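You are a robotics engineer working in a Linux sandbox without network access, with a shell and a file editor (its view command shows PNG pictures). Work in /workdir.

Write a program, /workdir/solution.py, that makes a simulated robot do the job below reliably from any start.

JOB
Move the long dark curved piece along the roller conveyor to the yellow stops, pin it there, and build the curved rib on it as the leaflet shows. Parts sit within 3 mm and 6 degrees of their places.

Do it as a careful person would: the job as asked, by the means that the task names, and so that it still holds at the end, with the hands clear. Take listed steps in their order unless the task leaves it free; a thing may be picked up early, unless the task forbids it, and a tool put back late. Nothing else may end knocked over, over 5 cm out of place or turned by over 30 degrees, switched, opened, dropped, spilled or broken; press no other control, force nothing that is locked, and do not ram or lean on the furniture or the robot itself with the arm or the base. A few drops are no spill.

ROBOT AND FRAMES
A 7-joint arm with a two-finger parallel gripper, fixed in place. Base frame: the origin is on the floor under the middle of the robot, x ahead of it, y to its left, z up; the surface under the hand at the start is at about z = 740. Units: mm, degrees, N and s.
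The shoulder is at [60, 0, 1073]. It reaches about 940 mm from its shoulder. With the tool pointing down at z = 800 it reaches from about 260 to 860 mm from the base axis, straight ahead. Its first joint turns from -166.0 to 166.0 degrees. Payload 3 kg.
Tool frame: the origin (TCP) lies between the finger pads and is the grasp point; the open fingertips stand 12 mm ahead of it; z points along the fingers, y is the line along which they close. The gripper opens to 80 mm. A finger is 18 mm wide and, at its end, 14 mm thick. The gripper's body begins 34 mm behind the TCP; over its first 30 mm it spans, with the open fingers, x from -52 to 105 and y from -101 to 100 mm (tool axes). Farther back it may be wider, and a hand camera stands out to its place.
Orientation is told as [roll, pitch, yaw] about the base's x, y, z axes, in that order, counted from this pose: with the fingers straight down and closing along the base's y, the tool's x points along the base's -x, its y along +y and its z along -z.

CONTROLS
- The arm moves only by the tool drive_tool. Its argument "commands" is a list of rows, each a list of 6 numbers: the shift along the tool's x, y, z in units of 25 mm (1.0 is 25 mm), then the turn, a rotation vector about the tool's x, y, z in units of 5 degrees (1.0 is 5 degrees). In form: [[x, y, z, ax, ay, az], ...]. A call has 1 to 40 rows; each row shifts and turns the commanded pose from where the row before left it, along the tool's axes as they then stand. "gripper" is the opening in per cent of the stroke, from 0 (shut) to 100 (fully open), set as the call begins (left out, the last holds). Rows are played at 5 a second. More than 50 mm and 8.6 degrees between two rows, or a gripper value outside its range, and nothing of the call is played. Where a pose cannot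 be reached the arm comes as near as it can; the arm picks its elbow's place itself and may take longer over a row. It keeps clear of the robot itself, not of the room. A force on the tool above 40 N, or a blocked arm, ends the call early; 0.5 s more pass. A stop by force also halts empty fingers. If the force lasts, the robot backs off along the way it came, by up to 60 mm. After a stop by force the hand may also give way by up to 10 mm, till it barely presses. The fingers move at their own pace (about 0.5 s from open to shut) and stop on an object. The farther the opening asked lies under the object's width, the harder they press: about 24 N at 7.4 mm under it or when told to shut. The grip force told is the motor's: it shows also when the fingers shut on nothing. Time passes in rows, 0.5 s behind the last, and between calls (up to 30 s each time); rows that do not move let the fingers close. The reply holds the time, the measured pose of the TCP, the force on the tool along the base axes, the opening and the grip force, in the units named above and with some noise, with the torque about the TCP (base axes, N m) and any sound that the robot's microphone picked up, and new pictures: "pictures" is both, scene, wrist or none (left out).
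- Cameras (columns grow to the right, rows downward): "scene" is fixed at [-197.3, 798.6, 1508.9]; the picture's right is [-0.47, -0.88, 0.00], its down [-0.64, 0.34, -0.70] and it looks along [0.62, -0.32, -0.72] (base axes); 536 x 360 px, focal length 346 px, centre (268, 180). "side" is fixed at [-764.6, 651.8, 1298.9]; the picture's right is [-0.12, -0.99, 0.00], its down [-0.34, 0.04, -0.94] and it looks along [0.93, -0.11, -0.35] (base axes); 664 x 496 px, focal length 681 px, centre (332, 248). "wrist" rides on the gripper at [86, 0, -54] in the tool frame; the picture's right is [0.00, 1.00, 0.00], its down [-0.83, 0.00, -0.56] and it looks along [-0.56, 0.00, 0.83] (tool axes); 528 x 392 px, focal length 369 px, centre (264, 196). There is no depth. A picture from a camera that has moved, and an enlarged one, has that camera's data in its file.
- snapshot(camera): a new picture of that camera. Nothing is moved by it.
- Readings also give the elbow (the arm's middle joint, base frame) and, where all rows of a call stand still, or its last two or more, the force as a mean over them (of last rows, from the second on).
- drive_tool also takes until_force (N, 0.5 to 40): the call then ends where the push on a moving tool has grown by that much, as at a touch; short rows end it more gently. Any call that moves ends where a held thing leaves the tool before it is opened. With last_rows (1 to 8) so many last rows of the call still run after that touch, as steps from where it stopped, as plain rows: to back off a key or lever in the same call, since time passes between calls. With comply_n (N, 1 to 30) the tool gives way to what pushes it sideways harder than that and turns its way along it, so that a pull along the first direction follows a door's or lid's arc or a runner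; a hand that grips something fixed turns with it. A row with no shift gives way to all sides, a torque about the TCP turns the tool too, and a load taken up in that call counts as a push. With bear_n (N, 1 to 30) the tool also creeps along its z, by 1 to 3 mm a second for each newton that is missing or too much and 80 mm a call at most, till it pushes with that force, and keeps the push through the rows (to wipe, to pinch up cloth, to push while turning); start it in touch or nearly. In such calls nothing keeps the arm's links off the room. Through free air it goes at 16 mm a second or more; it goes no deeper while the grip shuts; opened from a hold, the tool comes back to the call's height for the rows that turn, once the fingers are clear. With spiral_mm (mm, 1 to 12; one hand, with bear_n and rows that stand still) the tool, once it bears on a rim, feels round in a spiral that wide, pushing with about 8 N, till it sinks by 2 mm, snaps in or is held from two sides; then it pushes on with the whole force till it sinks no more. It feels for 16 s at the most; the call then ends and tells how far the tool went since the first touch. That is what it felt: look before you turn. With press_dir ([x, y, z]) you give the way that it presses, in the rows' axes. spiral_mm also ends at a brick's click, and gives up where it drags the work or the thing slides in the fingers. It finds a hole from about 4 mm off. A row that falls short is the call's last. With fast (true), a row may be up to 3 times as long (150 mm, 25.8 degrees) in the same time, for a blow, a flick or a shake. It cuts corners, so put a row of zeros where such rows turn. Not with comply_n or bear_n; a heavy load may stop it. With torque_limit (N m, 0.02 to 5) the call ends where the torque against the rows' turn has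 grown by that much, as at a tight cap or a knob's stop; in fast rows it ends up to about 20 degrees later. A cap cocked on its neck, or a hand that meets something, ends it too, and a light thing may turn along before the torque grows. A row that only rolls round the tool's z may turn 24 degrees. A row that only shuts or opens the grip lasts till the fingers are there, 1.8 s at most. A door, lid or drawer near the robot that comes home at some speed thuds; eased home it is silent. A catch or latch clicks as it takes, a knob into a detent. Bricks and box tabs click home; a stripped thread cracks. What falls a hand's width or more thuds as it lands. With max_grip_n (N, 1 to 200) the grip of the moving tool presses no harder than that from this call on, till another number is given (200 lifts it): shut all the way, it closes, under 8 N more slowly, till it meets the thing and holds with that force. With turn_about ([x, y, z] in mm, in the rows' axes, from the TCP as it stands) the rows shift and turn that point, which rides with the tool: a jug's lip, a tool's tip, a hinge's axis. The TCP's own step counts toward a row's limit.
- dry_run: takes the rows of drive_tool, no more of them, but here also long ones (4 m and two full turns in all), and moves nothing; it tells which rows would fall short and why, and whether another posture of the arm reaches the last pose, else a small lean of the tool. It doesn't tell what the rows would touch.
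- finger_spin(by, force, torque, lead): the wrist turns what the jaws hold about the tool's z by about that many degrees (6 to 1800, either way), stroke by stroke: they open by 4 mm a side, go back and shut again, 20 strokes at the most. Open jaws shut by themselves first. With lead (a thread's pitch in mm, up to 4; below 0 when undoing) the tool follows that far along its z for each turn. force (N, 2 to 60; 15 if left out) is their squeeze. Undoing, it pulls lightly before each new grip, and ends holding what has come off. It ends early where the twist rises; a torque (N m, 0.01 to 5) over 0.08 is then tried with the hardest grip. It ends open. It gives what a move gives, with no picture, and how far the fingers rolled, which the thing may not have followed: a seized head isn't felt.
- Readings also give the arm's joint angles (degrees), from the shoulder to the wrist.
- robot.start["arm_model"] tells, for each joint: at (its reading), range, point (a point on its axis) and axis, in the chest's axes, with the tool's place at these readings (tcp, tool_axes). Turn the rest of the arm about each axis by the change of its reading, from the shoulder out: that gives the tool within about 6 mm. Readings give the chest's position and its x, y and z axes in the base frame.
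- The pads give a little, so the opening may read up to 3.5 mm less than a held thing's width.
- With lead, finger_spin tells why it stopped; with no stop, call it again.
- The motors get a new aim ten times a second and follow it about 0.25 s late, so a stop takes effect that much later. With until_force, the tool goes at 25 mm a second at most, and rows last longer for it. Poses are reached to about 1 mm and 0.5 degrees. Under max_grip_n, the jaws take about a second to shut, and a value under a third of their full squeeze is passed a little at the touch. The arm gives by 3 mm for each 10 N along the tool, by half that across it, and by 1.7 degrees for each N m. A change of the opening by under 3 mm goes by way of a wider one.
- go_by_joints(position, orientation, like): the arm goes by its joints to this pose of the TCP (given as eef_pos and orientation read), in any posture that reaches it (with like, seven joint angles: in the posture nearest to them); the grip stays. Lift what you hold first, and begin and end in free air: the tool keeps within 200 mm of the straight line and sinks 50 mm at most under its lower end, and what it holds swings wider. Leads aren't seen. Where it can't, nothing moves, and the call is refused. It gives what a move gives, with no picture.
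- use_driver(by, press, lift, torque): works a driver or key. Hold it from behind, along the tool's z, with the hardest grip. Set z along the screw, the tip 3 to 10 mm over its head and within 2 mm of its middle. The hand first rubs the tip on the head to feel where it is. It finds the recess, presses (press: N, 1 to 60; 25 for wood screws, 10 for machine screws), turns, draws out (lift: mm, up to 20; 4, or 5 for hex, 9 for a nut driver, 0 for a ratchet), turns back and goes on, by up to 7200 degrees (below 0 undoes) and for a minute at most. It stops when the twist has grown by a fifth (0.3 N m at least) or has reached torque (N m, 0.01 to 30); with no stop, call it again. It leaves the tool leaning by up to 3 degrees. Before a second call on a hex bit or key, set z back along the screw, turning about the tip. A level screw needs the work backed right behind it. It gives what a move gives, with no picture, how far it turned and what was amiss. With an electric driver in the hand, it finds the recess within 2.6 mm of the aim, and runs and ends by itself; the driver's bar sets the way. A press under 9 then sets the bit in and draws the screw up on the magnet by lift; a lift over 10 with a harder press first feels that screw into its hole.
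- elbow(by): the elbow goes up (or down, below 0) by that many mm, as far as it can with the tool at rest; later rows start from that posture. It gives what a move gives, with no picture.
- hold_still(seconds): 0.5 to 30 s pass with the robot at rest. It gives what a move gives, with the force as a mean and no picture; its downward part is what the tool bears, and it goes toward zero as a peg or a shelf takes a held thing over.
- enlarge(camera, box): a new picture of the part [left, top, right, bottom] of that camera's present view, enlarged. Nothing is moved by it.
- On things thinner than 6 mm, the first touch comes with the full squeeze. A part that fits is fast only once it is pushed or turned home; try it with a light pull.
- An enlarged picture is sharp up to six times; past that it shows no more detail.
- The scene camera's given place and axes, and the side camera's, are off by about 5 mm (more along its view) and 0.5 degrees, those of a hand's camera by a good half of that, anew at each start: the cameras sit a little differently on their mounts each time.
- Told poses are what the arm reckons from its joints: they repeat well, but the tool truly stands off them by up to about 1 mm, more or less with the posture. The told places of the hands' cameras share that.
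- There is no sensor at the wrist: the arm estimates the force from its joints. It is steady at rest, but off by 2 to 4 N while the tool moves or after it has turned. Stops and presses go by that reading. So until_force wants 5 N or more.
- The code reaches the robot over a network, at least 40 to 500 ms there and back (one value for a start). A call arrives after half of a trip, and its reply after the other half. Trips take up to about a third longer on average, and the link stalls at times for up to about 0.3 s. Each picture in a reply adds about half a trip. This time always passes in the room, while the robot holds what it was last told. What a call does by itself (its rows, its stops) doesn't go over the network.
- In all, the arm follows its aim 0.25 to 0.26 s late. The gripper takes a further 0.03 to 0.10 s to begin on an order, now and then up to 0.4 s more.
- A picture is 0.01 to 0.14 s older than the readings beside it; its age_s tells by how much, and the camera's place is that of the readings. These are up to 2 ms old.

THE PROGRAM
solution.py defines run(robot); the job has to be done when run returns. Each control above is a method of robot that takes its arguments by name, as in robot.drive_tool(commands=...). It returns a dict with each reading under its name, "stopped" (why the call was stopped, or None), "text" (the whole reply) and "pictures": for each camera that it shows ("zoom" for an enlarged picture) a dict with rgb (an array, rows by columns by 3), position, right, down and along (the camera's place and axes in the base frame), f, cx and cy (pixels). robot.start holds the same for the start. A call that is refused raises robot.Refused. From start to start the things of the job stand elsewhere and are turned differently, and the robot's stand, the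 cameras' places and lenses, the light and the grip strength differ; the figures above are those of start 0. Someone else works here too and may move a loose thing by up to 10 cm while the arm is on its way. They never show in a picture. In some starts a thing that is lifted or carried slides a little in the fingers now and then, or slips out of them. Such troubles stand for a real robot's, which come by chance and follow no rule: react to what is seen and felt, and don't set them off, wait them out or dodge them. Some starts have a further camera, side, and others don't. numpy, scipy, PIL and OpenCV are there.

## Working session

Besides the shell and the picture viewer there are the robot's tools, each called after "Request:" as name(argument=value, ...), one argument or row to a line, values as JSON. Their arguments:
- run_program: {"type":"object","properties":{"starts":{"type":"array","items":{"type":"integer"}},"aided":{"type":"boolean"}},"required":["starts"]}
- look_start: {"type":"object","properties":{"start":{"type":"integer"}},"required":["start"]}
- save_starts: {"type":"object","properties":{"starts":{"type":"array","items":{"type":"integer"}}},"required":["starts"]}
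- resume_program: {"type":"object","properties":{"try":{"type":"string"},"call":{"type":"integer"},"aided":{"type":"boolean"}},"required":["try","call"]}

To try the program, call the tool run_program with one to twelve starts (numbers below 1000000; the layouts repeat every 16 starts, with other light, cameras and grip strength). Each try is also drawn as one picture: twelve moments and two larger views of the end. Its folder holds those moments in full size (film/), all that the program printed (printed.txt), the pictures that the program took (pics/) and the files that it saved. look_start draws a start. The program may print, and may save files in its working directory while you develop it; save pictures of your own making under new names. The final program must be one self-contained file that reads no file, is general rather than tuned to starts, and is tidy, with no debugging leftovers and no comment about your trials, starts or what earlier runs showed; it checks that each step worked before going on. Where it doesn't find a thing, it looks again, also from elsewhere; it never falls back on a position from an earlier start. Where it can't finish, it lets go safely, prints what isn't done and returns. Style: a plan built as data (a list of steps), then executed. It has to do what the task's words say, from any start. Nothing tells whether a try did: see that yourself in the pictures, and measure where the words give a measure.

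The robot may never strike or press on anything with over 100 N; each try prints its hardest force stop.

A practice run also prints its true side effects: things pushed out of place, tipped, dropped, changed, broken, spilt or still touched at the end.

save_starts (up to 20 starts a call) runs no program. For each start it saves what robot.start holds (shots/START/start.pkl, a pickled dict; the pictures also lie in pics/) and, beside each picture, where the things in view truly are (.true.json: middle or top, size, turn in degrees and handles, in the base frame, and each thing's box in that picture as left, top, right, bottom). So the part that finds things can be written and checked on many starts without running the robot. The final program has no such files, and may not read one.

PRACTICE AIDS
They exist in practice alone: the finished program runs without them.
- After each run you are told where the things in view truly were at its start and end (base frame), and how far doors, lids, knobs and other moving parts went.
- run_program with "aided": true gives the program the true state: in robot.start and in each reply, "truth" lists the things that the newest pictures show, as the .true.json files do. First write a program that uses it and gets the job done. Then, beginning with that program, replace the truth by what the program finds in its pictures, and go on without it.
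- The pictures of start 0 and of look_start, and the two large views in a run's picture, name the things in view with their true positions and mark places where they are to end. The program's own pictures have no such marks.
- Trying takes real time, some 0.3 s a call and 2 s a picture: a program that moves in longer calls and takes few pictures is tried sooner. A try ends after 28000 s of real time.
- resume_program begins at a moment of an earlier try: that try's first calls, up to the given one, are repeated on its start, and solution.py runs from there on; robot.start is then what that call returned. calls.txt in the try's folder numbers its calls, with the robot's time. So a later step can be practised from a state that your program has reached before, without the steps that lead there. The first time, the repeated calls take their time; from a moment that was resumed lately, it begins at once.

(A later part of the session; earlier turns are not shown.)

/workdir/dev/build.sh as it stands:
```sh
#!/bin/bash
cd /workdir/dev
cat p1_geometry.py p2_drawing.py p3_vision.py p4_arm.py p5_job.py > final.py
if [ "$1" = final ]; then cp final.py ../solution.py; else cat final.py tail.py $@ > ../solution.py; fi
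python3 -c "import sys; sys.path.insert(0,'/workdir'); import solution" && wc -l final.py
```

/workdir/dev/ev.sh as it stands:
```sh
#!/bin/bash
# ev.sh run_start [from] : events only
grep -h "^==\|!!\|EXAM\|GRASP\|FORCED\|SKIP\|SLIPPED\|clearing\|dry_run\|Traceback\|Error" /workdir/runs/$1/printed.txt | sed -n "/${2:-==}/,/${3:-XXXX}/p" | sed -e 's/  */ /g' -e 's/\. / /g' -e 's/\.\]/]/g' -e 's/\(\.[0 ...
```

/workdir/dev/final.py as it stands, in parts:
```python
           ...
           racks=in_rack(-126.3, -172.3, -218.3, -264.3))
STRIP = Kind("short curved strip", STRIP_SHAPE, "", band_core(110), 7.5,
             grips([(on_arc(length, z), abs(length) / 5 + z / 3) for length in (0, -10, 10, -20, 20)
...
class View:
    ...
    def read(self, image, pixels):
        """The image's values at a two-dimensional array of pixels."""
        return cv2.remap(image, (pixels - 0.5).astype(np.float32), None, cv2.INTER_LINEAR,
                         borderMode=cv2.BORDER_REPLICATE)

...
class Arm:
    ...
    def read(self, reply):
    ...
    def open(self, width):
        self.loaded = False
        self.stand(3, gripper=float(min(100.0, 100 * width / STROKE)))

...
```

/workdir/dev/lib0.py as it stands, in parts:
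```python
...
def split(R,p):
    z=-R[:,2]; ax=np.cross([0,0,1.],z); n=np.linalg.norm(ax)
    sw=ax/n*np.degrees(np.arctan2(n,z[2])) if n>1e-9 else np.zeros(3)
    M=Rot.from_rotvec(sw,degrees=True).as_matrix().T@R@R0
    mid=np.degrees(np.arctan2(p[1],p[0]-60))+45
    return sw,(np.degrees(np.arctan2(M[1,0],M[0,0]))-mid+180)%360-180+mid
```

```bash
cd /workdir/dev; ./ev.sh 031_start7 | grep -v "^==\|trouble: the part has" | sed 's/short curved strip//' | cut -c1-130
```

```text
 EXAM#0  guess [-181 -113 -44] -> [-181 -113 -44 -13 1 3] tilt 13 sup 0.9 views 1 true err 1.0 tilt 13
 GRASP-PUSH  0
 EXAM#1  guess [-166 -113 -44] -> [-170 -114 -43 -13 1 2] tilt 13 sup 0.9 views 1 true err 0.7 tilt 13
 GRASP-PUSH  1
 EXAM#2  guess [-169 -109 -46] -> [-170 -109 -47 -3 -0 -2] tilt 3 sup 0.9 views 1 true err 0.7 tilt 3
 GRASP-PUSH  0
 EXAM#3  guess [-164 -109 -47] -> [-169 -110 -47 -3 -0 -3] tilt 3 sup 0.9 views 3 true err 0.9 tilt 3
 GRASP-PUSH  1
 EXAM#4  guess [-169 -98 -44] -> [-169 -99 -48 0 0 4] tilt 0 sup 0.9 views 1 true err 0.2 tilt 0
 GRASP-PUSH  0
 EXAM#5  guess [ 38 -93 -47] -> [ 38 -93 -48 0 0 -3] tilt 0 sup 0.9 views 1 true err 0.7 tilt 0
 GRASP-PUSH  0
!! trouble: the  cannot be gripped as it lies
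 EXAM#6  guess [ 248 -107 -46] -> [ 247 -108 -48 0 0 -15] tilt 0 sup 0.8 views 1 true err 1.1 tilt 0
 GRASP  at [ 247.2 -107.6 -48 -0 0 -14.8] grip [ 10 -0.1 13.3 0 -0 178.7] w 34.0 cost 6.4 play 14.0 feel False
 FORCED DROP  [ 239.8 -104.3 21.3]
 c152 t795 [ 239.8 -104.3 21.4] SLIPPED 
 EXAM#7  guess [ 228 -116 -47] -> [ 227 -116 -48 0 0 -16] tilt 0 sup 0.8 views 1 true err 0.9 tilt 0
 GRASP  at [ 227.3 -116.3 -48 -0 0 -15.6 ] grip [19.9 -0.4 13.3 -0.1 -6 -2.5] w 34.0 cost 9.0 play 7.0 feel False
 FORCED DROP  [ 43.9 -35.1 93.5]
 c179 t854 [ 44.1 -34.7 93.7] SLIPPED 
 EXAM#8  guess [ 26 -35 1] -> [ 26 -34 0 1 0 -2] tilt 1 sup 0.8 views 1 true err 0.4 tilt 0
 GRASP-PUSH  0
 EXAM#9  guess [ 61 -34 0] -> [ 60 -36 0 0 0 -4] tilt 0 sup 0.8 views 1 true err 0.7 tilt 0
 GRASP  at [ 60.2 -36.0 0 -0 0 -3.8] grip [ 0 0 13.3 0 -0 180 ] w 34.0 cost 4.4 play 7.0 feel False
 FORCED DROP  [ 25.1 -27.5 86.4]
 c225 t954 [ 25.1 -27.5 86.3] SLIPPED 
 EXAM#10  guess [ 24 -34 0] -> [ 24 -34 0 1 0 8] tilt 1 sup 0.9 views 1 true err 0.8 tilt 0
 GRASP  at [ 23.8 -33.5 0.2 -0 0 8.4] grip [-10 -0.1 13.3 0 -0 1.2] w 34.0 cost 6.4 play 7.0 feel False
```

```bash
cd /workdir/dev; cp p*.py old3/; ./build.sh; cat > judge.py <<'E'
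"""judge.py run : events per start"""
import sys,glob,re,collections
for r in sorted(glob.glob('/workdir/runs/%s_*'%sys.argv[1]),key=lambda r:int(r.split('start')[-1])):
    T=open(r+'/printed.txt').read()
    tr=[l for l in T.splitlines() if re.match(r'^(find|long piece|pin \d|web \d|check the|short strip|lug \d|lifting eye|clearing|Not done|Traceback)',l)]
    print(r.split('/')[-1],'BUILT' if 'The rib is built' in T else 'FAILED',[l[:60] for l in tr])
E
```

```text
1605 final.py
```

Request:
run_program(
  starts=[16,21,26,28,30,22,29,25],
)

```text
start 16: the program ran to its end; ended at 551 s after 273 calls; force stops 0; side effects: none; picture: runs/032_start16/film.png
truly, at the start (base frame, mm): long dark curved piece middle [327.0, 730.0, 792.0], turned -45.0 degrees; short curved strip middle [153.0, 597.0, 744.0], turned -50.0 degrees; web plate middle [333.0, 501.0, 771.0], turned 45.0 degrees; web plate middle [366.0, 469.0, 771.0], turned 45.0 degrees; web plate middle [398.0, 436.0, 771.0], turned 45.0 degrees; web plate middle [431.0, 404.0, 771.0], turned 45.0 degrees; fixing lug middle [491.0, 344.0, 764.0], turned 45.0 degrees; lifting eye middle [523.0, 311.0, 773.0], turned 45.0 degrees; fixing lug middle [556.0, 278.0, 764.0], turned 45.0 degrees; locating pin middle [623.0, 265.0, 764.0], turned -60.0 degrees; locating pin middle [556.0, 178.0, 764.0], turned -176.0 degrees
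truly, at the end (base frame, mm): long dark curved piece middle [640.0, 434.0, 792.0], turned -45.0 degrees; short curved strip middle [646.0, 441.0, 840.0], turned -45.0 degrees; web plate middle [712.0, 371.0, 816.0], turned 33.0 degrees; web plate middle [674.0, 422.0, 816.0], turned 41.0 degrees; web plate middle [628.0, 467.0, 816.0], turned 49.0 degrees; web plate middle [577.0, 506.0, 816.0], turned 57.0 degrees; fixing lug middle [603.0, 488.0, 857.0], turned 143.0 degrees; lifting eye middle [652.0, 446.0, 866.0], turned 135.0 degrees; fixing lug middle [693.0, 397.0, 857.0], turned 127.0 degrees; locating pin middle [741.0, 319.0, 800.0], turned -71.0 degrees; locating pin middle [524.0, 536.0, 800.0], turned -157.0 degrees; conveyor roller middle [484.0, 590.0, 776.0], turned to 1482.3 degrees (shut 0.0, open 360.0); conveyor roller middle [456.0, 619.0, 776.0], turned to 1230.1 degrees (shut 0.0, open 360.0); curved rib leaflet middle [760.0, 703.0, 873.0], turned -49.0 degrees; conveyor roller middle [428.0, 647.0, 776.0], turned to 1158.7 degrees (shut 0.0, open 360.0)
truly, parts that move: conveyor roller turns from 0 (shut) to 360 (open) degrees: 0 at the start, 0 to 1482.3 on the way, 1482.3 at the end; conveyor roller turns from 0 (shut) to 360 (open) degrees: 0 at the start, -0.8 to 1230.1 on the way, 1230.1 at the end; conveyor roller turns from 0 (shut) to 360 (open) degrees: 0 at the start, -0.2 to 1158.7 on the way, 1158.7 at the end; conveyor roller turns from 0 (shut) to 360 (open) degrees: 0 at the start, 0 to 1482.3 on the way, 1482.3 at the end; conveyor roller turns from 0 (shut) to 360 (open) degrees: -0 at the start, -0.7 to 998.6 on the way, 998.6 at the end; conveyor roller turns from 0 (shut) to 360 (open) degrees: -0 at the start, -1.2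 to 852.4 on the way, 852.4 at the end; conveyor roller turns from 0 (shut) to 360 (open) degrees: -0 at the start, -0 to 288.4 on the way, 288.4 at the end; conveyor roller turns from 0 (shut) to 360 (open) degrees: -0 at the start, -0 to 448.8 on the way, 448.8 at the end
t#133 EYE_SHAPE v[63, 64, 65] sup 0.88 at [ 0.11 27.43 55.97  0.49 -0.21  0.24] moved [ 0.02  0.56 -0.11  0.2  -0.5   0.52]
The rib is built.
.                                                                                                                                                                                                                                                                                                                                                                                                                                                                                                                                                                                                                                                                                                                                                                                                                                                                                                                                                                                                                                                                                                                                                                                                                                                                                                                                                                                                                                                                                                                                                                                                                                                                                                                                                                                                                                                                                                                                                                                                                                                              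                                                                                                                                                                                                                                                                                                                              .
SLIPS [] TROUBLES [] LEFT [] cpu 52 calls 224 views 66

start 21: the program ran to its end; ended at 712 s after 370 calls; force stops 0; side effects: none; picture: runs/032_start21/film.png
truly, at the start (base frame, mm): long dark curved piece middle [363.0, 624.0, 792.0], turned -45.0 degrees; short curved strip middle [261.0, 525.0, 756.0], turned -47.0 degrees; web plate middle [368.0, 395.0, 771.0], turned 45.0 degrees; web plate middle [401.0, 363.0, 771.0], turned 45.0 degrees; web plate middle [434.0, 330.0, 771.0], turned 45.0 degrees; web plate middle [466.0, 298.0, 771.0], turned 45.0 degrees; fixing lug middle [526.0, 237.0, 764.0], turned 45.0 degrees; lifting eye middle [559.0, 205.0, 773.0], turned 45.0 degrees; fixing lug middle [591.0, 172.0, 764.0], turned 45.0 degrees; locating pin middle [422.0, 231.0, 764.0], turned -94.0 degrees; locating pin middle [565.0, 325.0, 768.0], turned 176.0 degrees
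truly, at the end (base frame, mm): long dark curved piece middle [676.0, 329.0, 792.0], turned -45.0 degrees; short curved strip middle [683.0, 335.0, 840.0], turned -45.0 degrees; web plate middle [748.0, 266.0, 816.0], turned 33.0 degrees; web plate middle [710.0, 317.0, 816.0], turned 41.0 degrees; web plate middle [664.0, 362.0, 816.0], turned 49.0 degrees; web plate middle [613.0, 400.0, 816.0], turned 57.0 degrees; fixing lug middle [731.0, 292.0, 857.0], turned 127.0 degrees; lifting eye middle [689.0, 340.0, 866.0], turned 135.0 degrees; fixing lug middle [640.0, 382.0, 857.0], turned 142.0 degrees; locating pin middle [776.0, 213.0, 800.0], turned -99.0 degrees; locating pin middle [560.0, 429.0, 800.0], turned -163.0 degrees; conveyor roller middle [520.0, 484.0, 776.0], turned to 653.0 degrees (shut 0.0, open 360.0); conveyor roller middle [492.0, 513.0, 776.0], turned to 415.4 degrees (shut 0.0, open 360.0); conveyor roller middle [463.0, 541.0, 776.0], turned to 658.3 degrees (shut 0.0, open 360.0); curved rib leaflet middle [682.0, 644.0, 873.0], turned -48.0 degrees
truly, parts that move: conveyor roller turns from 0 (shut) to 360 (open) degrees: 0 at the start, 0 to 653 on the way, 653 at the end; conveyor roller turns from 0 (shut) to 360 (open) degrees: 0 at the start, 0 to 415.4 on the way, 415.4 at the end; conveyor roller turns from 0 (shut) to 360 (open) degrees: 0 at the start, 0 to 658.3 on the way, 658.3 at the end; conveyor roller turns from 0 (shut) to 360 (open) degrees: 0 at the start, 0 to 653 on the way, 653 at the end; conveyor roller turns from 0 (shut) to 360 (open) degrees: -0 at the start, -0 to 709.1 on the way, 709.1 at the end; conveyor roller turns from 0 (shut) to 360 (open) degrees: -0 at the start, -0 to 0.2 on the way, 0.2 at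 the end; conveyor roller turns from 0 (shut) to 360 (open) degrees: -0 at the start, -0 to -0 on the way, -0 at the end; conveyor roller turns from 0 (shut) to 360 (open) degrees: 0 at the start, 0 to 0 on the way, 0 at the end
YE_SHAPE v[79, 80, 81] sup 0.91 at [ 1.56 28.72 56.05  0.39 -0.11  0.02] moved [ 0.7   0.31 -0.47  0.2  -0.35  0.13]
The rib is built.
.                                                                                                                                                                                                                                                                                                                                                                                                                                                                                                                                                                                                                                                                                                                                                                                                                                                                                                                                                                                                                                                                                                                                                                                                                                                                                                                                                                                                                                                                                                                                                                                                                                                                                                                                                                                                                                                                                                                                                                                                                                                                                                                   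                                                                                                                                                                                                                                                                         .
SLIPS ['web 4'] TROUBLES [] LEFT [] cpu 63 calls 283 views 82

start 26: the program ran to its end; ended at 597 s after 285 calls; force stops 0; side effects: none; picture: runs/032_start26/film.png
truly, at the start (base frame, mm): long dark curved piece middle [363.0, 766.0, 792.0], turned -45.0 degrees; short curved strip middle [206.0, 706.0, 756.0], turned -54.0 degrees; web plate middle [369.0, 537.0, 771.0], turned 45.0 degrees; web plate middle [401.0, 504.0, 771.0], turned 45.0 degrees; web plate middle [434.0, 472.0, 771.0], turned 45.0 degrees; web plate middle [466.0, 439.0, 771.0], turned 45.0 degrees; fixing lug middle [526.0, 379.0, 764.0], turned 45.0 degrees; lifting eye middle [559.0, 346.0, 773.0], turned 45.0 degrees; fixing lug middle [591.0, 314.0, 764.0], turned 45.0 degrees; locating pin middle [515.0, 297.0, 764.0], turned -111.0 degrees; locating pin middle [696.0, 155.0, 764.0], turned -85.0 degrees; conveyor roller middle [492.0, 654.0, 776.0], turned to 0.0 degrees (shut 0.0, open 360.0); conveyor roller middle [463.0, 682.0, 776.0], turned to 0.0 degrees (shut 0.0, open 360.0); conveyor roller middle [520.0, 626.0, 776.0], turned to 0.0 degrees (shut 0.0, open 360.0); conveyor roller middle [435.0, 711.0, 776.0], turned to -0.0 degrees (shut 0.0, open 360.0); conveyor roller middle [407.0, 739.0, 776.0], turned to -0.0 degrees (shut 0.0, open 360.0)
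truly, at the end (base frame, mm): long dark curved piece middle [675.0, 469.0, 792.0], turned -45.0 degrees; short curved strip middle [682.0, 476.0, 840.0], turned -45.0 degrees; web plate middle [747.0, 406.0, 816.0], turned 33.0 degrees; web plate middle [709.0, 457.0, 816.0], turned 41.0 degrees; web plate middle [664.0, 503.0, 816.0], turned 49.0 degrees; web plate middle [613.0, 541.0, 816.0], turned 57.0 degrees; fixing lug middle [640.0, 523.0, 857.0], turned 143.0 degrees; lifting eye middle [688.0, 481.0, 866.0], turned 135.0 degrees; fixing lug middle [730.0, 432.0, 857.0], turned 127.0 degrees; locating pin middle [560.0, 571.0, 800.0], turned -106.0 degrees; locating pin middle [776.0, 354.0, 800.0], turned -75.0 degrees; conveyor roller middle [520.0, 626.0, 776.0], turned to 1512.3 degrees (shut 0.0, open 360.0); conveyor roller middle [492.0, 654.0, 776.0], turned to 839.5 degrees (shut 0.0, open 360.0); curved rib leaflet middle [780.0, 754.0, 873.0], turned -45.0 degrees; conveyor roller middle [463.0, 682.0, 776.0], turned to 825.6 degrees (shut 0.0, open 360.0)
truly, parts that move: conveyor roller turns from 0 (shut) to 360 (open) degrees: 0 at the start, 0 to 839.5 on the way, 839.5 at the end; conveyor roller turns from 0 (shut) to 360 (open) degrees: 0 at the start, 0 to 825.6 on the way, 825.6 at the end; conveyor roller turns from 0 (shut) to 360 (open) degrees: 0 at the start, 0 to 1512.3 on the way, 1512.3 at the end; conveyor roller turns from 0 (shut) to 360 (open) degrees: -0 at the start, -0 to 800.5 on the way, 800.5 at the end; conveyor roller turns from 0 (shut) to 360 (open) degrees: -0 at the start, -0.1 to 794.6 on the way, 794.6 at the end; conveyor roller turns from 0 (shut) to 360 (open) degrees: 0 at the start, 0 to 0 on the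 way, 0 at the end; conveyor roller turns from 0 (shut) to 360 (open) degrees: -0 at the start, -0 to 301.2 on the way, 301.2 at the end; conveyor roller turns from 0 (shut) to 360 (open) degrees: -0 at the start, -0 to 458.7 on the way, 458.7 at the end
t#143 EYE_SHAPE v[65, 66, 67] sup 0.89 at [ 1.29 27.16 56.14  0.15  0.06  0.02] moved [ 0.45  0.13 -0.19  0.15 -0.06  0.1 ]
The rib is built.
.                                                                                                                                                                                                                                                                                                                                                                                                                                                                                                                                                                                                                                                                                                                                                                                                                                                                                                                                                                                                                                                                                                                                                                                                                                                                                                                                                                                                                                                                                                                                                                                                                                                                                                                                                                                                                                                                                                                                                                                                                                                                                  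                                                                                                                                                                                                                                                                                                          .
SLIPS [] TROUBLES [] LEFT [] cpu 59 calls 231 views 68

start 28: the program ran to its end; ended at 794 s after 412 calls; force stops 0; side effects: none; picture: runs/032_start28/film.png
truly, at the start (base frame, mm): long dark curved piece middle [363.0, 695.0, 792.0], turned -45.0 degrees; short curved strip middle [205.0, 580.0, 754.0], turned -46.0 degrees; web plate middle [369.0, 466.0, 771.0], turned 45.0 degrees; web plate middle [401.0, 433.0, 771.0], turned 45.0 degrees; web plate middle [434.0, 401.0, 771.0], turned 45.0 degrees; web plate middle [466.0, 368.0, 771.0], turned 45.0 degrees; fixing lug middle [526.0, 308.0, 764.0], turned 45.0 degrees; lifting eye middle [559.0, 276.0, 773.0], turned 45.0 degrees; fixing lug middle [591.0, 243.0, 764.0], turned 45.0 degrees; locating pin middle [607.0, 162.0, 764.0], turned -100.0 degrees; locating pin middle [664.0, 255.0, 764.0], turned -141.0 degrees; conveyor roller middle [407.0, 668.0, 776.0], turned to -0.0 degrees (shut 0.0, open 360.0); conveyor roller middle [435.0, 640.0, 776.0], turned to -0.0 degrees (shut 0.0, open 360.0); conveyor roller middle [378.0, 696.0, 776.0], turned to -0.0 degrees (shut 0.0, open 360.0); conveyor roller middle [463.0, 612.0, 776.0], turned to 0.0 degrees (shut 0.0, open 360.0); conveyor roller middle [350.0, 725.0, 776.0], turned to -0.4 degrees (shut 0.0, open 360.0)
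truly, at the end (base frame, mm): long dark curved piece middle [676.0, 399.0, 792.0], turned -45.0 degrees; short curved strip middle [682.0, 405.0, 840.0], turned -45.0 degrees; web plate middle [747.0, 336.0, 816.0], turned 33.0 degrees; web plate middle [709.0, 387.0, 816.0], turned 41.0 degrees; web plate middle [663.0, 432.0, 816.0], turned 49.0 degrees; web plate middle [612.0, 470.0, 816.0], turned 57.0 degrees; fixing lug middle [638.0, 452.0, 857.0], turned 144.0 degrees; lifting eye middle [687.0, 410.0, 866.0], turned 135.0 degrees; fixing lug middle [729.0, 362.0, 857.0], turned 127.0 degrees; locating pin middle [560.0, 500.0, 800.0], turned -75.0 degrees; locating pin middle [776.0, 283.0, 800.0], turned -141.0 degrees; conveyor roller middle [520.0, 555.0, 776.0], turned to 1439.6 degrees (shut 0.0, open 360.0); conveyor roller middle [492.0, 583.0, 776.0], turned to 748.5 degrees (shut 0.0, open 360.0); curved rib leaflet middle [772.0, 673.0, 873.0], turned -44.0 degrees; conveyor roller middle [463.0, 612.0, 776.0], turned to 771.6 degrees (shut 0.0, open 360.0)
truly, parts that move: conveyor roller turns from 0 (shut) to 360 (open) degrees: -0 at the start, -1.8 to 813.3 on the way, 812.5 at the end; conveyor roller turns from 0 (shut) to 360 (open) degrees: -0 at the start, -0.9 to 792.9 on the way, 792.6 at the end; conveyor roller turns from 0 (shut) to 360 (open) degrees: -0 at the start, -2.1 to 751.6 on the way, 750.3 at the end; conveyor roller turns from 0 (shut) to 360 (open) degrees: 0 at the start, -0.3 to 771.9 on the way, 771.6 at the end; conveyor roller turns from 0 (shut) to 360 (open) degrees: -0.4 at the start, -0.4 to 602.4 on the way, 602.4 at the end; conveyor roller turns from 0 (shut) to 360 (open) degrees: 0 at the start, 0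 to 1440.9 on the way, 1439.6 at the end; conveyor roller turns from 0 (shut) to 360 (open) degrees: 0 at the start, -1.2 to 748.8 on the way, 748.5 at the end; conveyor roller turns from 0 (shut) to 360 (open) degrees: 0 at the start, 0 to 1440.9 on the way, 1440.9 at the end
 104] sup 0.87 at [ 0.63 27.01 56.31  0.   -0.17  0.2 ] moved [ 0.4   0.19 -0.09 -0.12 -0.12 -0.13]
The rib is built.
.                                                                                                                                                                                                                                                                                                                                                                                                                                                                                                                                                                                                                                                                                                                                                                                                                                                                                                                                                                                                                                                                                                                                                                                                                                                                                                                                                                                                                                                                                                                                                                                                                                                                                                                                                                                                                                                                                                                                                                                                                                                                                   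                                                                                                                                                                                                                                                                                                         .
SLIPS ['pin 2', 'short strip'] TROUBLES [] LEFT [] cpu 103 calls 325 views 105

start 30: the program ran to its end; ended at 478 s after 271 calls; force stops 0; side effects: none; picture: runs/032_start30/film.png
truly, at the start (base frame, mm): long dark curved piece middle [327.0, 660.0, 792.0], turned -45.0 degrees; short curved strip middle [176.0, 560.0, 756.0], turned -41.0 degrees; web plate middle [333.0, 431.0, 771.0], turned 45.0 degrees; web plate middle [366.0, 398.0, 771.0], turned 45.0 degrees; web plate middle [398.0, 365.0, 771.0], turned 45.0 degrees; web plate middle [431.0, 333.0, 771.0], turned 45.0 degrees; fixing lug middle [491.0, 273.0, 764.0], turned 45.0 degrees; lifting eye middle [523.0, 240.0, 773.0], turned 45.0 degrees; fixing lug middle [556.0, 208.0, 764.0], turned 45.0 degrees; locating pin middle [397.0, 280.0, 764.0], turned 131.0 degrees; locating pin middle [663.0, 74.0, 764.0], turned 131.0 degrees; conveyor roller middle [400.0, 604.0, 776.0], turned to -0.0 degrees (shut 0.0, open 360.0); conveyor roller middle [371.0, 633.0, 776.0], turned to -0.0 degrees (shut 0.0, open 360.0); conveyor roller middle [428.0, 576.0, 776.0], turned to 0.0 degrees (shut 0.0, open 360.0); conveyor roller middle [343.0, 661.0, 776.0], turned to -0.0 degrees (shut 0.0, open 360.0); conveyor roller middle [456.0, 548.0, 776.0], turned to 0.0 degrees (shut 0.0, open 360.0)
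truly, at the end (base frame, mm): long dark curved piece middle [640.0, 363.0, 792.0], turned -45.0 degrees; short curved strip middle [646.0, 370.0, 840.0], turned -45.0 degrees; web plate middle [712.0, 300.0, 816.0], turned 33.0 degrees; web plate middle [673.0, 351.0, 816.0], turned 41.0 degrees; web plate middle [628.0, 397.0, 816.0], turned 49.0 degrees; web plate middle [577.0, 435.0, 816.0], turned 57.0 degrees; fixing lug middle [603.0, 417.0, 857.0], turned 143.0 degrees; lifting eye middle [652.0, 375.0, 866.0], turned 135.0 degrees; fixing lug middle [694.0, 327.0, 857.0], turned 127.0 degrees; locating pin middle [740.0, 248.0, 800.0], turned 111.0 degrees; locating pin middle [524.0, 464.0, 800.0], turned 107.0 degrees; curved rib leaflet middle [719.0, 596.0, 873.0], turned -43.0 degrees; conveyor roller middle [484.0, 520.0, 776.0], turned to 1367.2 degrees (shut 0.0, open 360.0); conveyor roller middle [456.0, 548.0, 776.0], turned to 759.7 degrees (shut 0.0, open 360.0); conveyor roller middle [428.0, 576.0, 776.0], turned to 751.7 degrees (shut 0.0, open 360.0)
truly, parts that move: conveyor roller turns from 0 (shut) to 360 (open) degrees: -0 at the start, -0.4 to 781.1 on the way, 781.1 at the end; conveyor roller turns from 0 (shut) to 360 (open) degrees: -0 at the start, -0.5 to 766.2 on the way, 766.2 at the end; conveyor roller turns from 0 (shut) to 360 (open) degrees: 0 at the start, 0 to 751.7 on the way, 751.7 at the end; conveyor roller turns from 0 (shut) to 360 (open) degrees: -0 at the start, -2.1 to 725.8 on the way, 725.8 at the end; conveyor roller turns from 0 (shut) to 360 (open) degrees: 0 at the start, 0 to 759.7 on the way, 759.7 at the end; conveyor roller turns from 0 (shut) to 360 (open) degrees: 0 at the start, 0 to 1367.2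 on the way, 1367.2 at the end; conveyor roller turns from 0 (shut) to 360 (open) degrees: 0 at the start, 0 to 0 on the way, 0 at the end; conveyor roller turns from 0 (shut) to 360 (open) degrees: -0 at the start, -0 to 287.6 on the way, 287.6 at the end
t#133 EYE_SHAPE v[61, 62, 63] sup 0.87 at [ 0.18 27.3  56.21  0.2   0.11  0.45] moved [ 0.88  0.3  -0.39  0.22 -0.06  0.5 ]
The rib is built.
.                                                                                                                                                                                                                                                                                                                                                                                                                                                                                                                                                                                                                                                                                                                                                                                                                                                                                                                                                                                                                                                                                                                                                                                                                                                                                                                                                                                                                                                                                                                                                                                                                                                                                                                                                                                                                                                                                                                                                                                                                                                                                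                                                                                                                                                                                                                                                                                                            .
SLIPS [] TROUBLES [] LEFT [] cpu 48 calls 222 views 64

start 22: the program ran to its end; ended at 584 s after 311 calls; force stops 0; side effects: none; picture: runs/032_start22/film.png
truly, at the start (base frame, mm): long dark curved piece middle [327.0, 660.0, 792.0], turned -45.0 degrees; short curved strip middle [178.0, 515.0, 750.0], turned -46.0 degrees; web plate middle [333.0, 431.0, 771.0], turned 45.0 degrees; web plate middle [366.0, 398.0, 771.0], turned 45.0 degrees; web plate middle [398.0, 365.0, 771.0], turned 45.0 degrees; web plate middle [431.0, 333.0, 771.0], turned 45.0 degrees; fixing lug middle [491.0, 273.0, 764.0], turned 45.0 degrees; lifting eye middle [523.0, 240.0, 773.0], turned 45.0 degrees; fixing lug middle [556.0, 208.0, 764.0], turned 45.0 degrees; locating pin middle [513.0, 360.0, 764.0], turned 45.0 degrees; locating pin middle [455.0, 219.0, 764.0], turned -13.0 degrees
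truly, at the end (base frame, mm): long dark curved piece middle [640.0, 363.0, 792.0], turned -45.0 degrees; short curved strip middle [647.0, 369.0, 840.0], turned -45.0 degrees; web plate middle [712.0, 300.0, 816.0], turned 33.0 degrees; web plate middle [674.0, 351.0, 816.0], turned 41.0 degrees; web plate middle [628.0, 396.0, 816.0], turned 49.0 degrees; web plate middle [577.0, 435.0, 816.0], turned 57.0 degrees; fixing lug middle [604.0, 416.0, 857.0], turned 143.0 degrees; lifting eye middle [652.0, 374.0, 866.0], turned 135.0 degrees; fixing lug middle [694.0, 326.0, 857.0], turned 127.0 degrees; locating pin middle [525.0, 465.0, 800.0], turned 54.0 degrees; locating pin middle [740.0, 248.0, 800.0], turned -23.0 degrees; conveyor roller middle [484.0, 520.0, 776.0], turned to 1423.9 degrees (shut 0.0, open 360.0); conveyor roller middle [456.0, 548.0, 776.0], turned to 688.8 degrees (shut 0.0, open 360.0); curved rib leaflet middle [725.0, 664.0, 873.0], turned -50.0 degrees; conveyor roller middle [428.0, 576.0, 776.0], turned to 730.5 degrees (shut 0.0, open 360.0)
truly, parts that move: conveyor roller turns from 0 (shut) to 360 (open) degrees: 0 at the start, 0 to 1423.9 on the way, 1423.9 at the end; conveyor roller turns from 0 (shut) to 360 (open) degrees: 0 at the start, -0.3 to 688.8 on the way, 688.8 at the end; conveyor roller turns from 0 (shut) to 360 (open) degrees: 0 at the start, 0 to 730.5 on the way, 730.5 at the end; conveyor roller turns from 0 (shut) to 360 (open) degrees: 0 at the start, 0 to 0 on the way, 0 at the end; conveyor roller turns from 0 (shut) to 360 (open) degrees: -0 at the start, -0.5 to 751.2 on the way, 751.2 at the end; conveyor roller turns from 0 (shut) to 360 (open) degrees: -0 at the start, -1.1 to 768.9 on the way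, 768.9 at the end; conveyor roller turns from 0 (shut) to 360 (open) degrees: -0 at the start, -0 to -0 on the way, -0 at the end; conveyor roller turns from 0 (shut) to 360 (open) degrees: -0 at the start, -0 to -0 on the way, -0 at the end
t#161 EYE_SHAPE v[75, 76, 77] sup 0.86 at [ 1.43 26.5  56.04  0.34 -0.2  -0.08] moved [ 0.25  0.05 -0.02  0.1  -0.38 -0.08]
The rib is built.
.                                                                                                                                                                                                                                                                                                                                                                                                                                                                                                                                                                                                                                                                                                                                                                                                                                                                                                                                                                                                                                                                                                                                                                                                                                                                                                                                                                                                                                                                                                                                                                                                                                                                                                                                                                                                                                                                                                                                                                                                                                                                                              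                                                                                                                                                                                                                                                                                              .
SLIPS [] TROUBLES [] LEFT [] cpu 70 calls 250 views 78

start 29: the program ran to its end; ended at 642 s after 326 calls; force stops 0; side effects: none; picture: runs/032_start29/film.png
truly, at the start (base frame, mm): long dark curved piece middle [398.0, 660.0, 792.0], turned -45.0 degrees; short curved strip middle [247.0, 609.0, 756.0], turned -55.0 degrees; web plate middle [404.0, 431.0, 771.0], turned 45.0 degrees; web plate middle [436.0, 398.0, 771.0], turned 45.0 degrees; web plate middle [469.0, 365.0, 771.0], turned 45.0 degrees; web plate middle [501.0, 333.0, 771.0], turned 45.0 degrees; fixing lug middle [562.0, 273.0, 764.0], turned 45.0 degrees; lifting eye middle [594.0, 240.0, 773.0], turned 45.0 degrees; fixing lug middle [627.0, 208.0, 764.0], turned 45.0 degrees; locating pin middle [758.0, 146.0, 749.0], turned -45.0 degrees; locating pin middle [490.0, 264.0, 764.0], turned 161.0 degrees; conveyor roller middle [499.0, 576.0, 776.0], turned to 0.0 degrees (shut 0.0, open 360.0); conveyor roller middle [470.0, 604.0, 776.0], turned to -0.0 degrees (shut 0.0, open 360.0); conveyor roller middle [527.0, 548.0, 776.0], turned to 0.0 degrees (shut 0.0, open 360.0); conveyor roller middle [442.0, 633.0, 776.0], turned to -0.0 degrees (shut 0.0, open 360.0); conveyor roller middle [555.0, 520.0, 776.0], turned to 0.0 degrees (shut 0.0, open 360.0)
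truly, at the end (base frame, mm): long dark curved piece middle [711.0, 364.0, 792.0], turned -45.0 degrees; short curved strip middle [717.0, 370.0, 840.0], turned -45.0 degrees; web plate middle [782.0, 300.0, 816.0], turned 33.0 degrees; web plate middle [744.0, 352.0, 816.0], turned 41.0 degrees; web plate middle [699.0, 397.0, 816.0], turned 49.0 degrees; web plate middle [648.0, 436.0, 816.0], turned -123.0 degrees; fixing lug middle [764.0, 327.0, 857.0], turned 126.0 degrees; lifting eye middle [723.0, 376.0, 866.0], turned 135.0 degrees; fixing lug middle [674.0, 418.0, 857.0], turned 143.0 degrees; locating pin middle [595.0, 464.0, 800.0], turned -45.0 degrees; locating pin middle [811.0, 248.0, 800.0], turned 147.0 degrees; conveyor roller middle [555.0, 520.0, 776.0], turned to 1409.8 degrees (shut 0.0, open 360.0); conveyor roller middle [527.0, 548.0, 776.0], turned to 769.9 degrees (shut 0.0, open 360.0); curved rib leaflet middle [796.0, 661.0, 873.0], turned -49.0 degrees; conveyor roller middle [499.0, 576.0, 776.0], turned to 691.8 degrees (shut 0.0, open 360.0)
truly, parts that move: conveyor roller turns from 0 (shut) to 360 (open) degrees: 0 at the start, -1.3 to 691.8 on the way, 691.8 at the end; conveyor roller turns from 0 (shut) to 360 (open) degrees: -0 at the start, -1.3 to 712.4 on the way, 712.4 at the end; conveyor roller turns from 0 (shut) to 360 (open) degrees: 0 at the start, -0.9 to 769.9 on the way, 769.9 at the end; conveyor roller turns from 0 (shut) to 360 (open) degrees: -0 at the start, -1.9 to 820.3 on the way, 820.3 at the end; conveyor roller turns from 0 (shut) to 360 (open) degrees: 0 at the start, 0 to 1409.8 on the way, 1409.8 at the end; conveyor roller turns from 0 (shut) to 360 (open) degrees: 0 at the start, 0 to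 1409.8 on the way, 1409.8 at the end; conveyor roller turns from 0 (shut) to 360 (open) degrees: -0 at the start, -0 to 117.9 on the way, 117.9 at the end; conveyor roller turns from 0 (shut) to 360 (open) degrees: -0 at the start, -0 to 282.4 on the way, 282.4 at the end
t#149 EYE_SHAPE v[69, 70, 71] sup 0.92 at [ 0.41 27.42 56.15  0.3  -0.19  0.1 ] moved [ 0.2  -0.11  0.15  0.08 -0.35  0.24]
The rib is built.
.                                                                                                                                                                                                                                                                                                                                                                                                                                                                                                                                                                                                                                                                                                                                                                                                                                                                                                                                                                                                                                                                                                                                                                                                                                                                                                                                                                                                                                                                                                                                                                                                                                                                                                                                                                                                                                                                                                                                                                                                                                                               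                                                                                                                                                                                                                                                                                                                             .
SLIPS [] TROUBLES [] LEFT [] cpu 55 calls 247 views 72

start 25: the program ran to its end; ended at 881 s after 455 calls; force stops 0; side effects: none; picture: runs/032_start25/film.png
truly, at the start (base frame, mm): long dark curved piece middle [433.0, 695.0, 792.0], turned -45.0 degrees; short curved strip middle [311.0, 634.0, 756.0], turned -39.0 degrees; web plate middle [439.0, 466.0, 771.0], turned 45.0 degrees; web plate middle [472.0, 433.0, 771.0], turned 45.0 degrees; web plate middle [504.0, 401.0, 771.0], turned 45.0 degrees; web plate middle [537.0, 368.0, 771.0], turned 45.0 degrees; fixing lug middle [597.0, 308.0, 764.0], turned 45.0 degrees; lifting eye middle [629.0, 276.0, 773.0], turned 45.0 degrees; fixing lug middle [662.0, 243.0, 764.0], turned 45.0 degrees; locating pin middle [586.0, 447.0, 768.0], turned -127.0 degrees; locating pin middle [701.0, 92.0, 764.0], turned -97.0 degrees
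truly, at the end (base frame, mm): long dark curved piece middle [746.0, 400.0, 792.0], turned -45.0 degrees; short curved strip middle [753.0, 406.0, 840.0], turned -45.0 degrees; web plate middle [734.0, 433.0, 816.0], turned 49.0 degrees; web plate middle [780.0, 388.0, 816.0], turned 41.0 degrees; web plate middle [683.0, 472.0, 816.0], turned -123.0 degrees; web plate middle [818.0, 337.0, 816.0], turned 33.0 degrees; fixing lug middle [800.0, 363.0, 857.0], turned -53.0 degrees; lifting eye middle [758.0, 411.0, 866.0], turned 135.0 degrees; fixing lug middle [710.0, 453.0, 857.0], turned 143.0 degrees; locating pin middle [631.0, 500.0, 800.0], turned -14.0 degrees; locating pin middle [847.0, 284.0, 800.0], turned -102.0 degrees; conveyor roller middle [591.0, 555.0, 776.0], turned to 1505.9 degrees (shut 0.0, open 360.0); conveyor roller middle [562.0, 583.0, 776.0], turned to 799.9 degrees (shut 0.0, open 360.0); conveyor roller middle [534.0, 612.0, 776.0], turned to 786.1 degrees (shut 0.0, open 360.0); curved rib leaflet middle [853.0, 709.0, 873.0], turned -46.0 degrees
truly, parts that move: conveyor roller turns from 0 (shut) to 360 (open) degrees: 0 at the start, 0 to 1505.9 on the way, 1505.9 at the end; conveyor roller turns from 0 (shut) to 360 (open) degrees: 0 at the start, 0 to 799.9 on the way, 799.9 at the end; conveyor roller turns from 0 (shut) to 360 (open) degrees: 0 at the start, 0 to 786.1 on the way, 786.1 at the end; conveyor roller turns from 0 (shut) to 360 (open) degrees: 0 at the start, 0 to 1505.9 on the way, 1505.9 at the end; conveyor roller turns from 0 (shut) to 360 (open) degrees: -0 at the start, -0 to 796.3 on the way, 796.3 at the end; conveyor roller turns from 0 (shut) to 360 (open) degrees: -0 at the start, -0 to 772 on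 the way, 772 at the end; conveyor roller turns from 0 (shut) to 360 (open) degrees: -0 at the start, -0 to 273.6 on the way, 273.6 at the end; conveyor roller turns from 0 (shut) to 360 (open) degrees: -0 at the start, -0 to 108.7 on the way, 108.7 at the end
                                                                                                                                                                                                                                                                                                                                                                                                                                                                                                                                                                                                                                                                                                                                                                                                                                                                                                                                                                                                                                                                                                                                                                                                                                                                                                                                                                                                                                                                                                                                                                                                                                                                                                                                                                                                                                                                                                                                                                                                                                                                                                                                                                                                                           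                                                                                                                                          .
SLIPS [] TROUBLES ['pin 2: the fingers did not close on the locating pin', 'pin 2: the fingers did not close on the locating pin', 'web 2: the web plate cannot be seated as it is held'] LEFT [] cpu 86 calls 334 views 101
```

```bash
cd /workdir/dev; ls; wc -l p*.py; ./ev.sh 032_start25 | head -120
```

```text
a1.py
a10.py
a11.py
a12.py
a2.py
a3.py
a4.py
a5.py
a6.py
a7.py
a8.py
a9.py
build.sh
c1.py
c2.py
c3.py
c4.py
c5.py
c6.py
cal0.npy
cases.py
devlib.py
e1.py
e2.py
e3.py
edit.py
ev.sh
final.py
judge.py
lib0.py
m1.py
m2.py
m3.py
m4.py
m5.py
m6.py
m7.py
m8.py
m9.py
mont.py
off.py
old
old2
old3
ortho.py
p1_geometry.py
p2_drawing.py
p3_vision.py
p4_arm.py
p5_job.py
res.pkl
res.py
show.py
tail.py
tr.sh
x1.py
x_collect.py
x_drop.py
x_dry.py
x_res.py
x_stop.py
x_strip.py
  193 p1_geometry.py
  260 p2_drawing.py
  369 p3_vision.py
  141 p4_arm.py
  642 p5_job.py
 1605 total
== find the fixture (call 0, cpu 1)
== find the parts (call 21, cpu 1)
 EXAM#0 short curved strip guess [-474 -122 -38] -> [-474 -124 -36 -0 0 6] tilt 0 sup 0.8 views 1 None
 EXAM#1 locating pin guess [-148 -68 -26] -> [-147 -69 -25 -1 1 44] tilt 1 sup 0.9 views 1 None
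 EXAM#2 locating pin guess [ 193 -241 -19] -> [ 186 -238 -28 0 0 -30] tilt 0 sup 0.8 views 3 None
 EXAM#3 long curved piece guess [-430 15 -0] -> [-430 14 1 -0 -0 -0] tilt 0 sup 0.8 views 1 None
== long piece onto the plate (call 57, cpu 29)
 GRASP long curved piece at [-429.9 14.3 0 -0 -0 -0.0] grip [ 99.1 -11.0 14 0 -0 167.2] w 34.0 cost 2.5 play 14.0 feel False
== long piece to the stops (call 72, cpu 29)
 GRASP long curved piece at [-44.8 1.9 0.0 -0 -0 0.3] grip [ -59.8 -3.9 14 -0 -0 -172.3] w 34.0 cost 1.5 play 14.0 feel False
== pin 1 (call 87, cpu 29)
 GRASP locating pin at [ 186 -238.4 -28 -0 -0 -29.7] grip [ 0 0 19 18.3 -14.0 103.8 ] w 19.0 cost 3.0 play 14.0 feel False
== pin 2 (call 103, cpu 33)
 GRASP locating pin at [-146.7 -69.5 -25 -0 -0 44.1] grip [ 0 0 14 0 -0 45] w 19.0 cost 0.0 play 7.0 feel False
!! trouble: the fingers did not close on the locating pin
== pin 2 (call 112, cpu 34)
 EXAM#4 locating pin guess [-147 -69 -25] -> [-147 -69 -25 -1 1 43] tilt 2 sup 0.9 views 1 None
 GRASP locating pin at [-146.8 -69.1 -24.9 -1.3 0.8 43.5 ] grip [ -4.4 -4.4 17.0 15.6 -37.8 43.1] w 19.0 cost 4.0 play 7.0 feel True
!! trouble: the fingers did not close on the locating pin
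== pin 2 (call 137, cpu 36)
 EXAM#5 locating pin guess [-147 -69 -25] -> [-147 -69 -25 -1 1 44] tilt 2 sup 0.9 views 1 None
 GRASP locating pin at [-146.9 -68.7 -25.3 -1.2 1.1 43.5] grip [-5.7 -6.1 9.8 -7.1 15.3 46.0] w 19.1 cost 6.0 play 14.0 feel False
 EXAM#6 locating pin guess [ 120 -236 -38] -> [ 121 -223 -38 57 86 -85] tilt 90 sup 0.8 views 3 None
 GRASP locating pin at [ 119.3 -223.3 -38.5 90 0.4 0.4] grip [ 0 6.3 17.0 -31.3 31.3 85.9] w 19.0 cost 4.0 play 14.0 feel True
== web 1 (call 236, cpu 53)
 GRASP web plate at [-126.3 -159.5 -37.3 -0 0 90 ] grip [ 0 0 24 0 -18 0] w 6.0 cost 4.8 play 14.0 feel False
== web 2 (call 262, cpu 56)
 GRASP web plate at [-172.3 -159.5 -37.3 -0 0 90 ] grip [ 0 0 24 0 -12 0] w 6.0 cost 4.2 play 14.0 feel False
!! trouble: the web plate cannot be seated as it is held
 c195 t528 [ 33.7 -222.5 -7.8] SLIPPED stopped in row 13: t
clearing the hand: the part has slipped out of the hand
== web 2 (call 284, cpu 63)
 EXAM#7 web plate guess [ -8 -248 -56] -> [ 26 -254 -45 -57 -86 87] tilt 90 sup 0.8 views 3 None
 GRASP web plate at [-218.3 -159.5 -37.3 -0 0 90 ] grip [ 0 0 24 0 -12 0] w 6.0 cost 4.2 play 14.0 feel False
== web 3 (call 327, cpu 73)
 GRASP web plate at [-264.3 -159.5 -37.3 -0 0 90 ] grip [ 0 0 24 0 -12 0] w 6.0 cost 4.2 play 14.0 feel False
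== web 4 (call 348, cpu 75)
 GRASP web plate at [ 25.5 -254.2 -45 78.9 -51.3 -51.3] grip [ 0 12.7 29.0 -31.3 31.3 85.9] w 34.0 cost 4.0 play 14.0 feel True
== check the pins and webs (call 367, cpu 77)
== short strip (call 377, cpu 77)
 GRASP short curved strip at [-474.4 -123.7 -36 -0 -0 6.2] grip [ 0 0 8 -18.8 0 179.0] w 34.0 cost 3.9 play 14.0 feel False
== lug 1 (call 394, cpu 79)
 GRASP fixing lug at [ -41.3 -159.5 -37.3 -0 0 90 ] grip [ 0 0 19 14.1 -14.1 89.1] w 34.0 cost 4.8 play 14.0 feel False
== lug 2 (call 413, cpu 81)
 GRASP fixing lug at [ 50.7 -159.5 -37.3 -0 0 90 ] grip [ 0 0 21 0 12 0] w 6.0 cost 2.2 play 14.0 feel False
== lifting eye (call 430, cpu 83)
 GRASP lifting eye at [ 4.7 -159.5 -37.3 -0 0 90 ] grip [ 0 0 24 0 12 0] w 6.0 cost 1.2 play 14.0 feel False
== check the rib (call 445, cpu 85)
```

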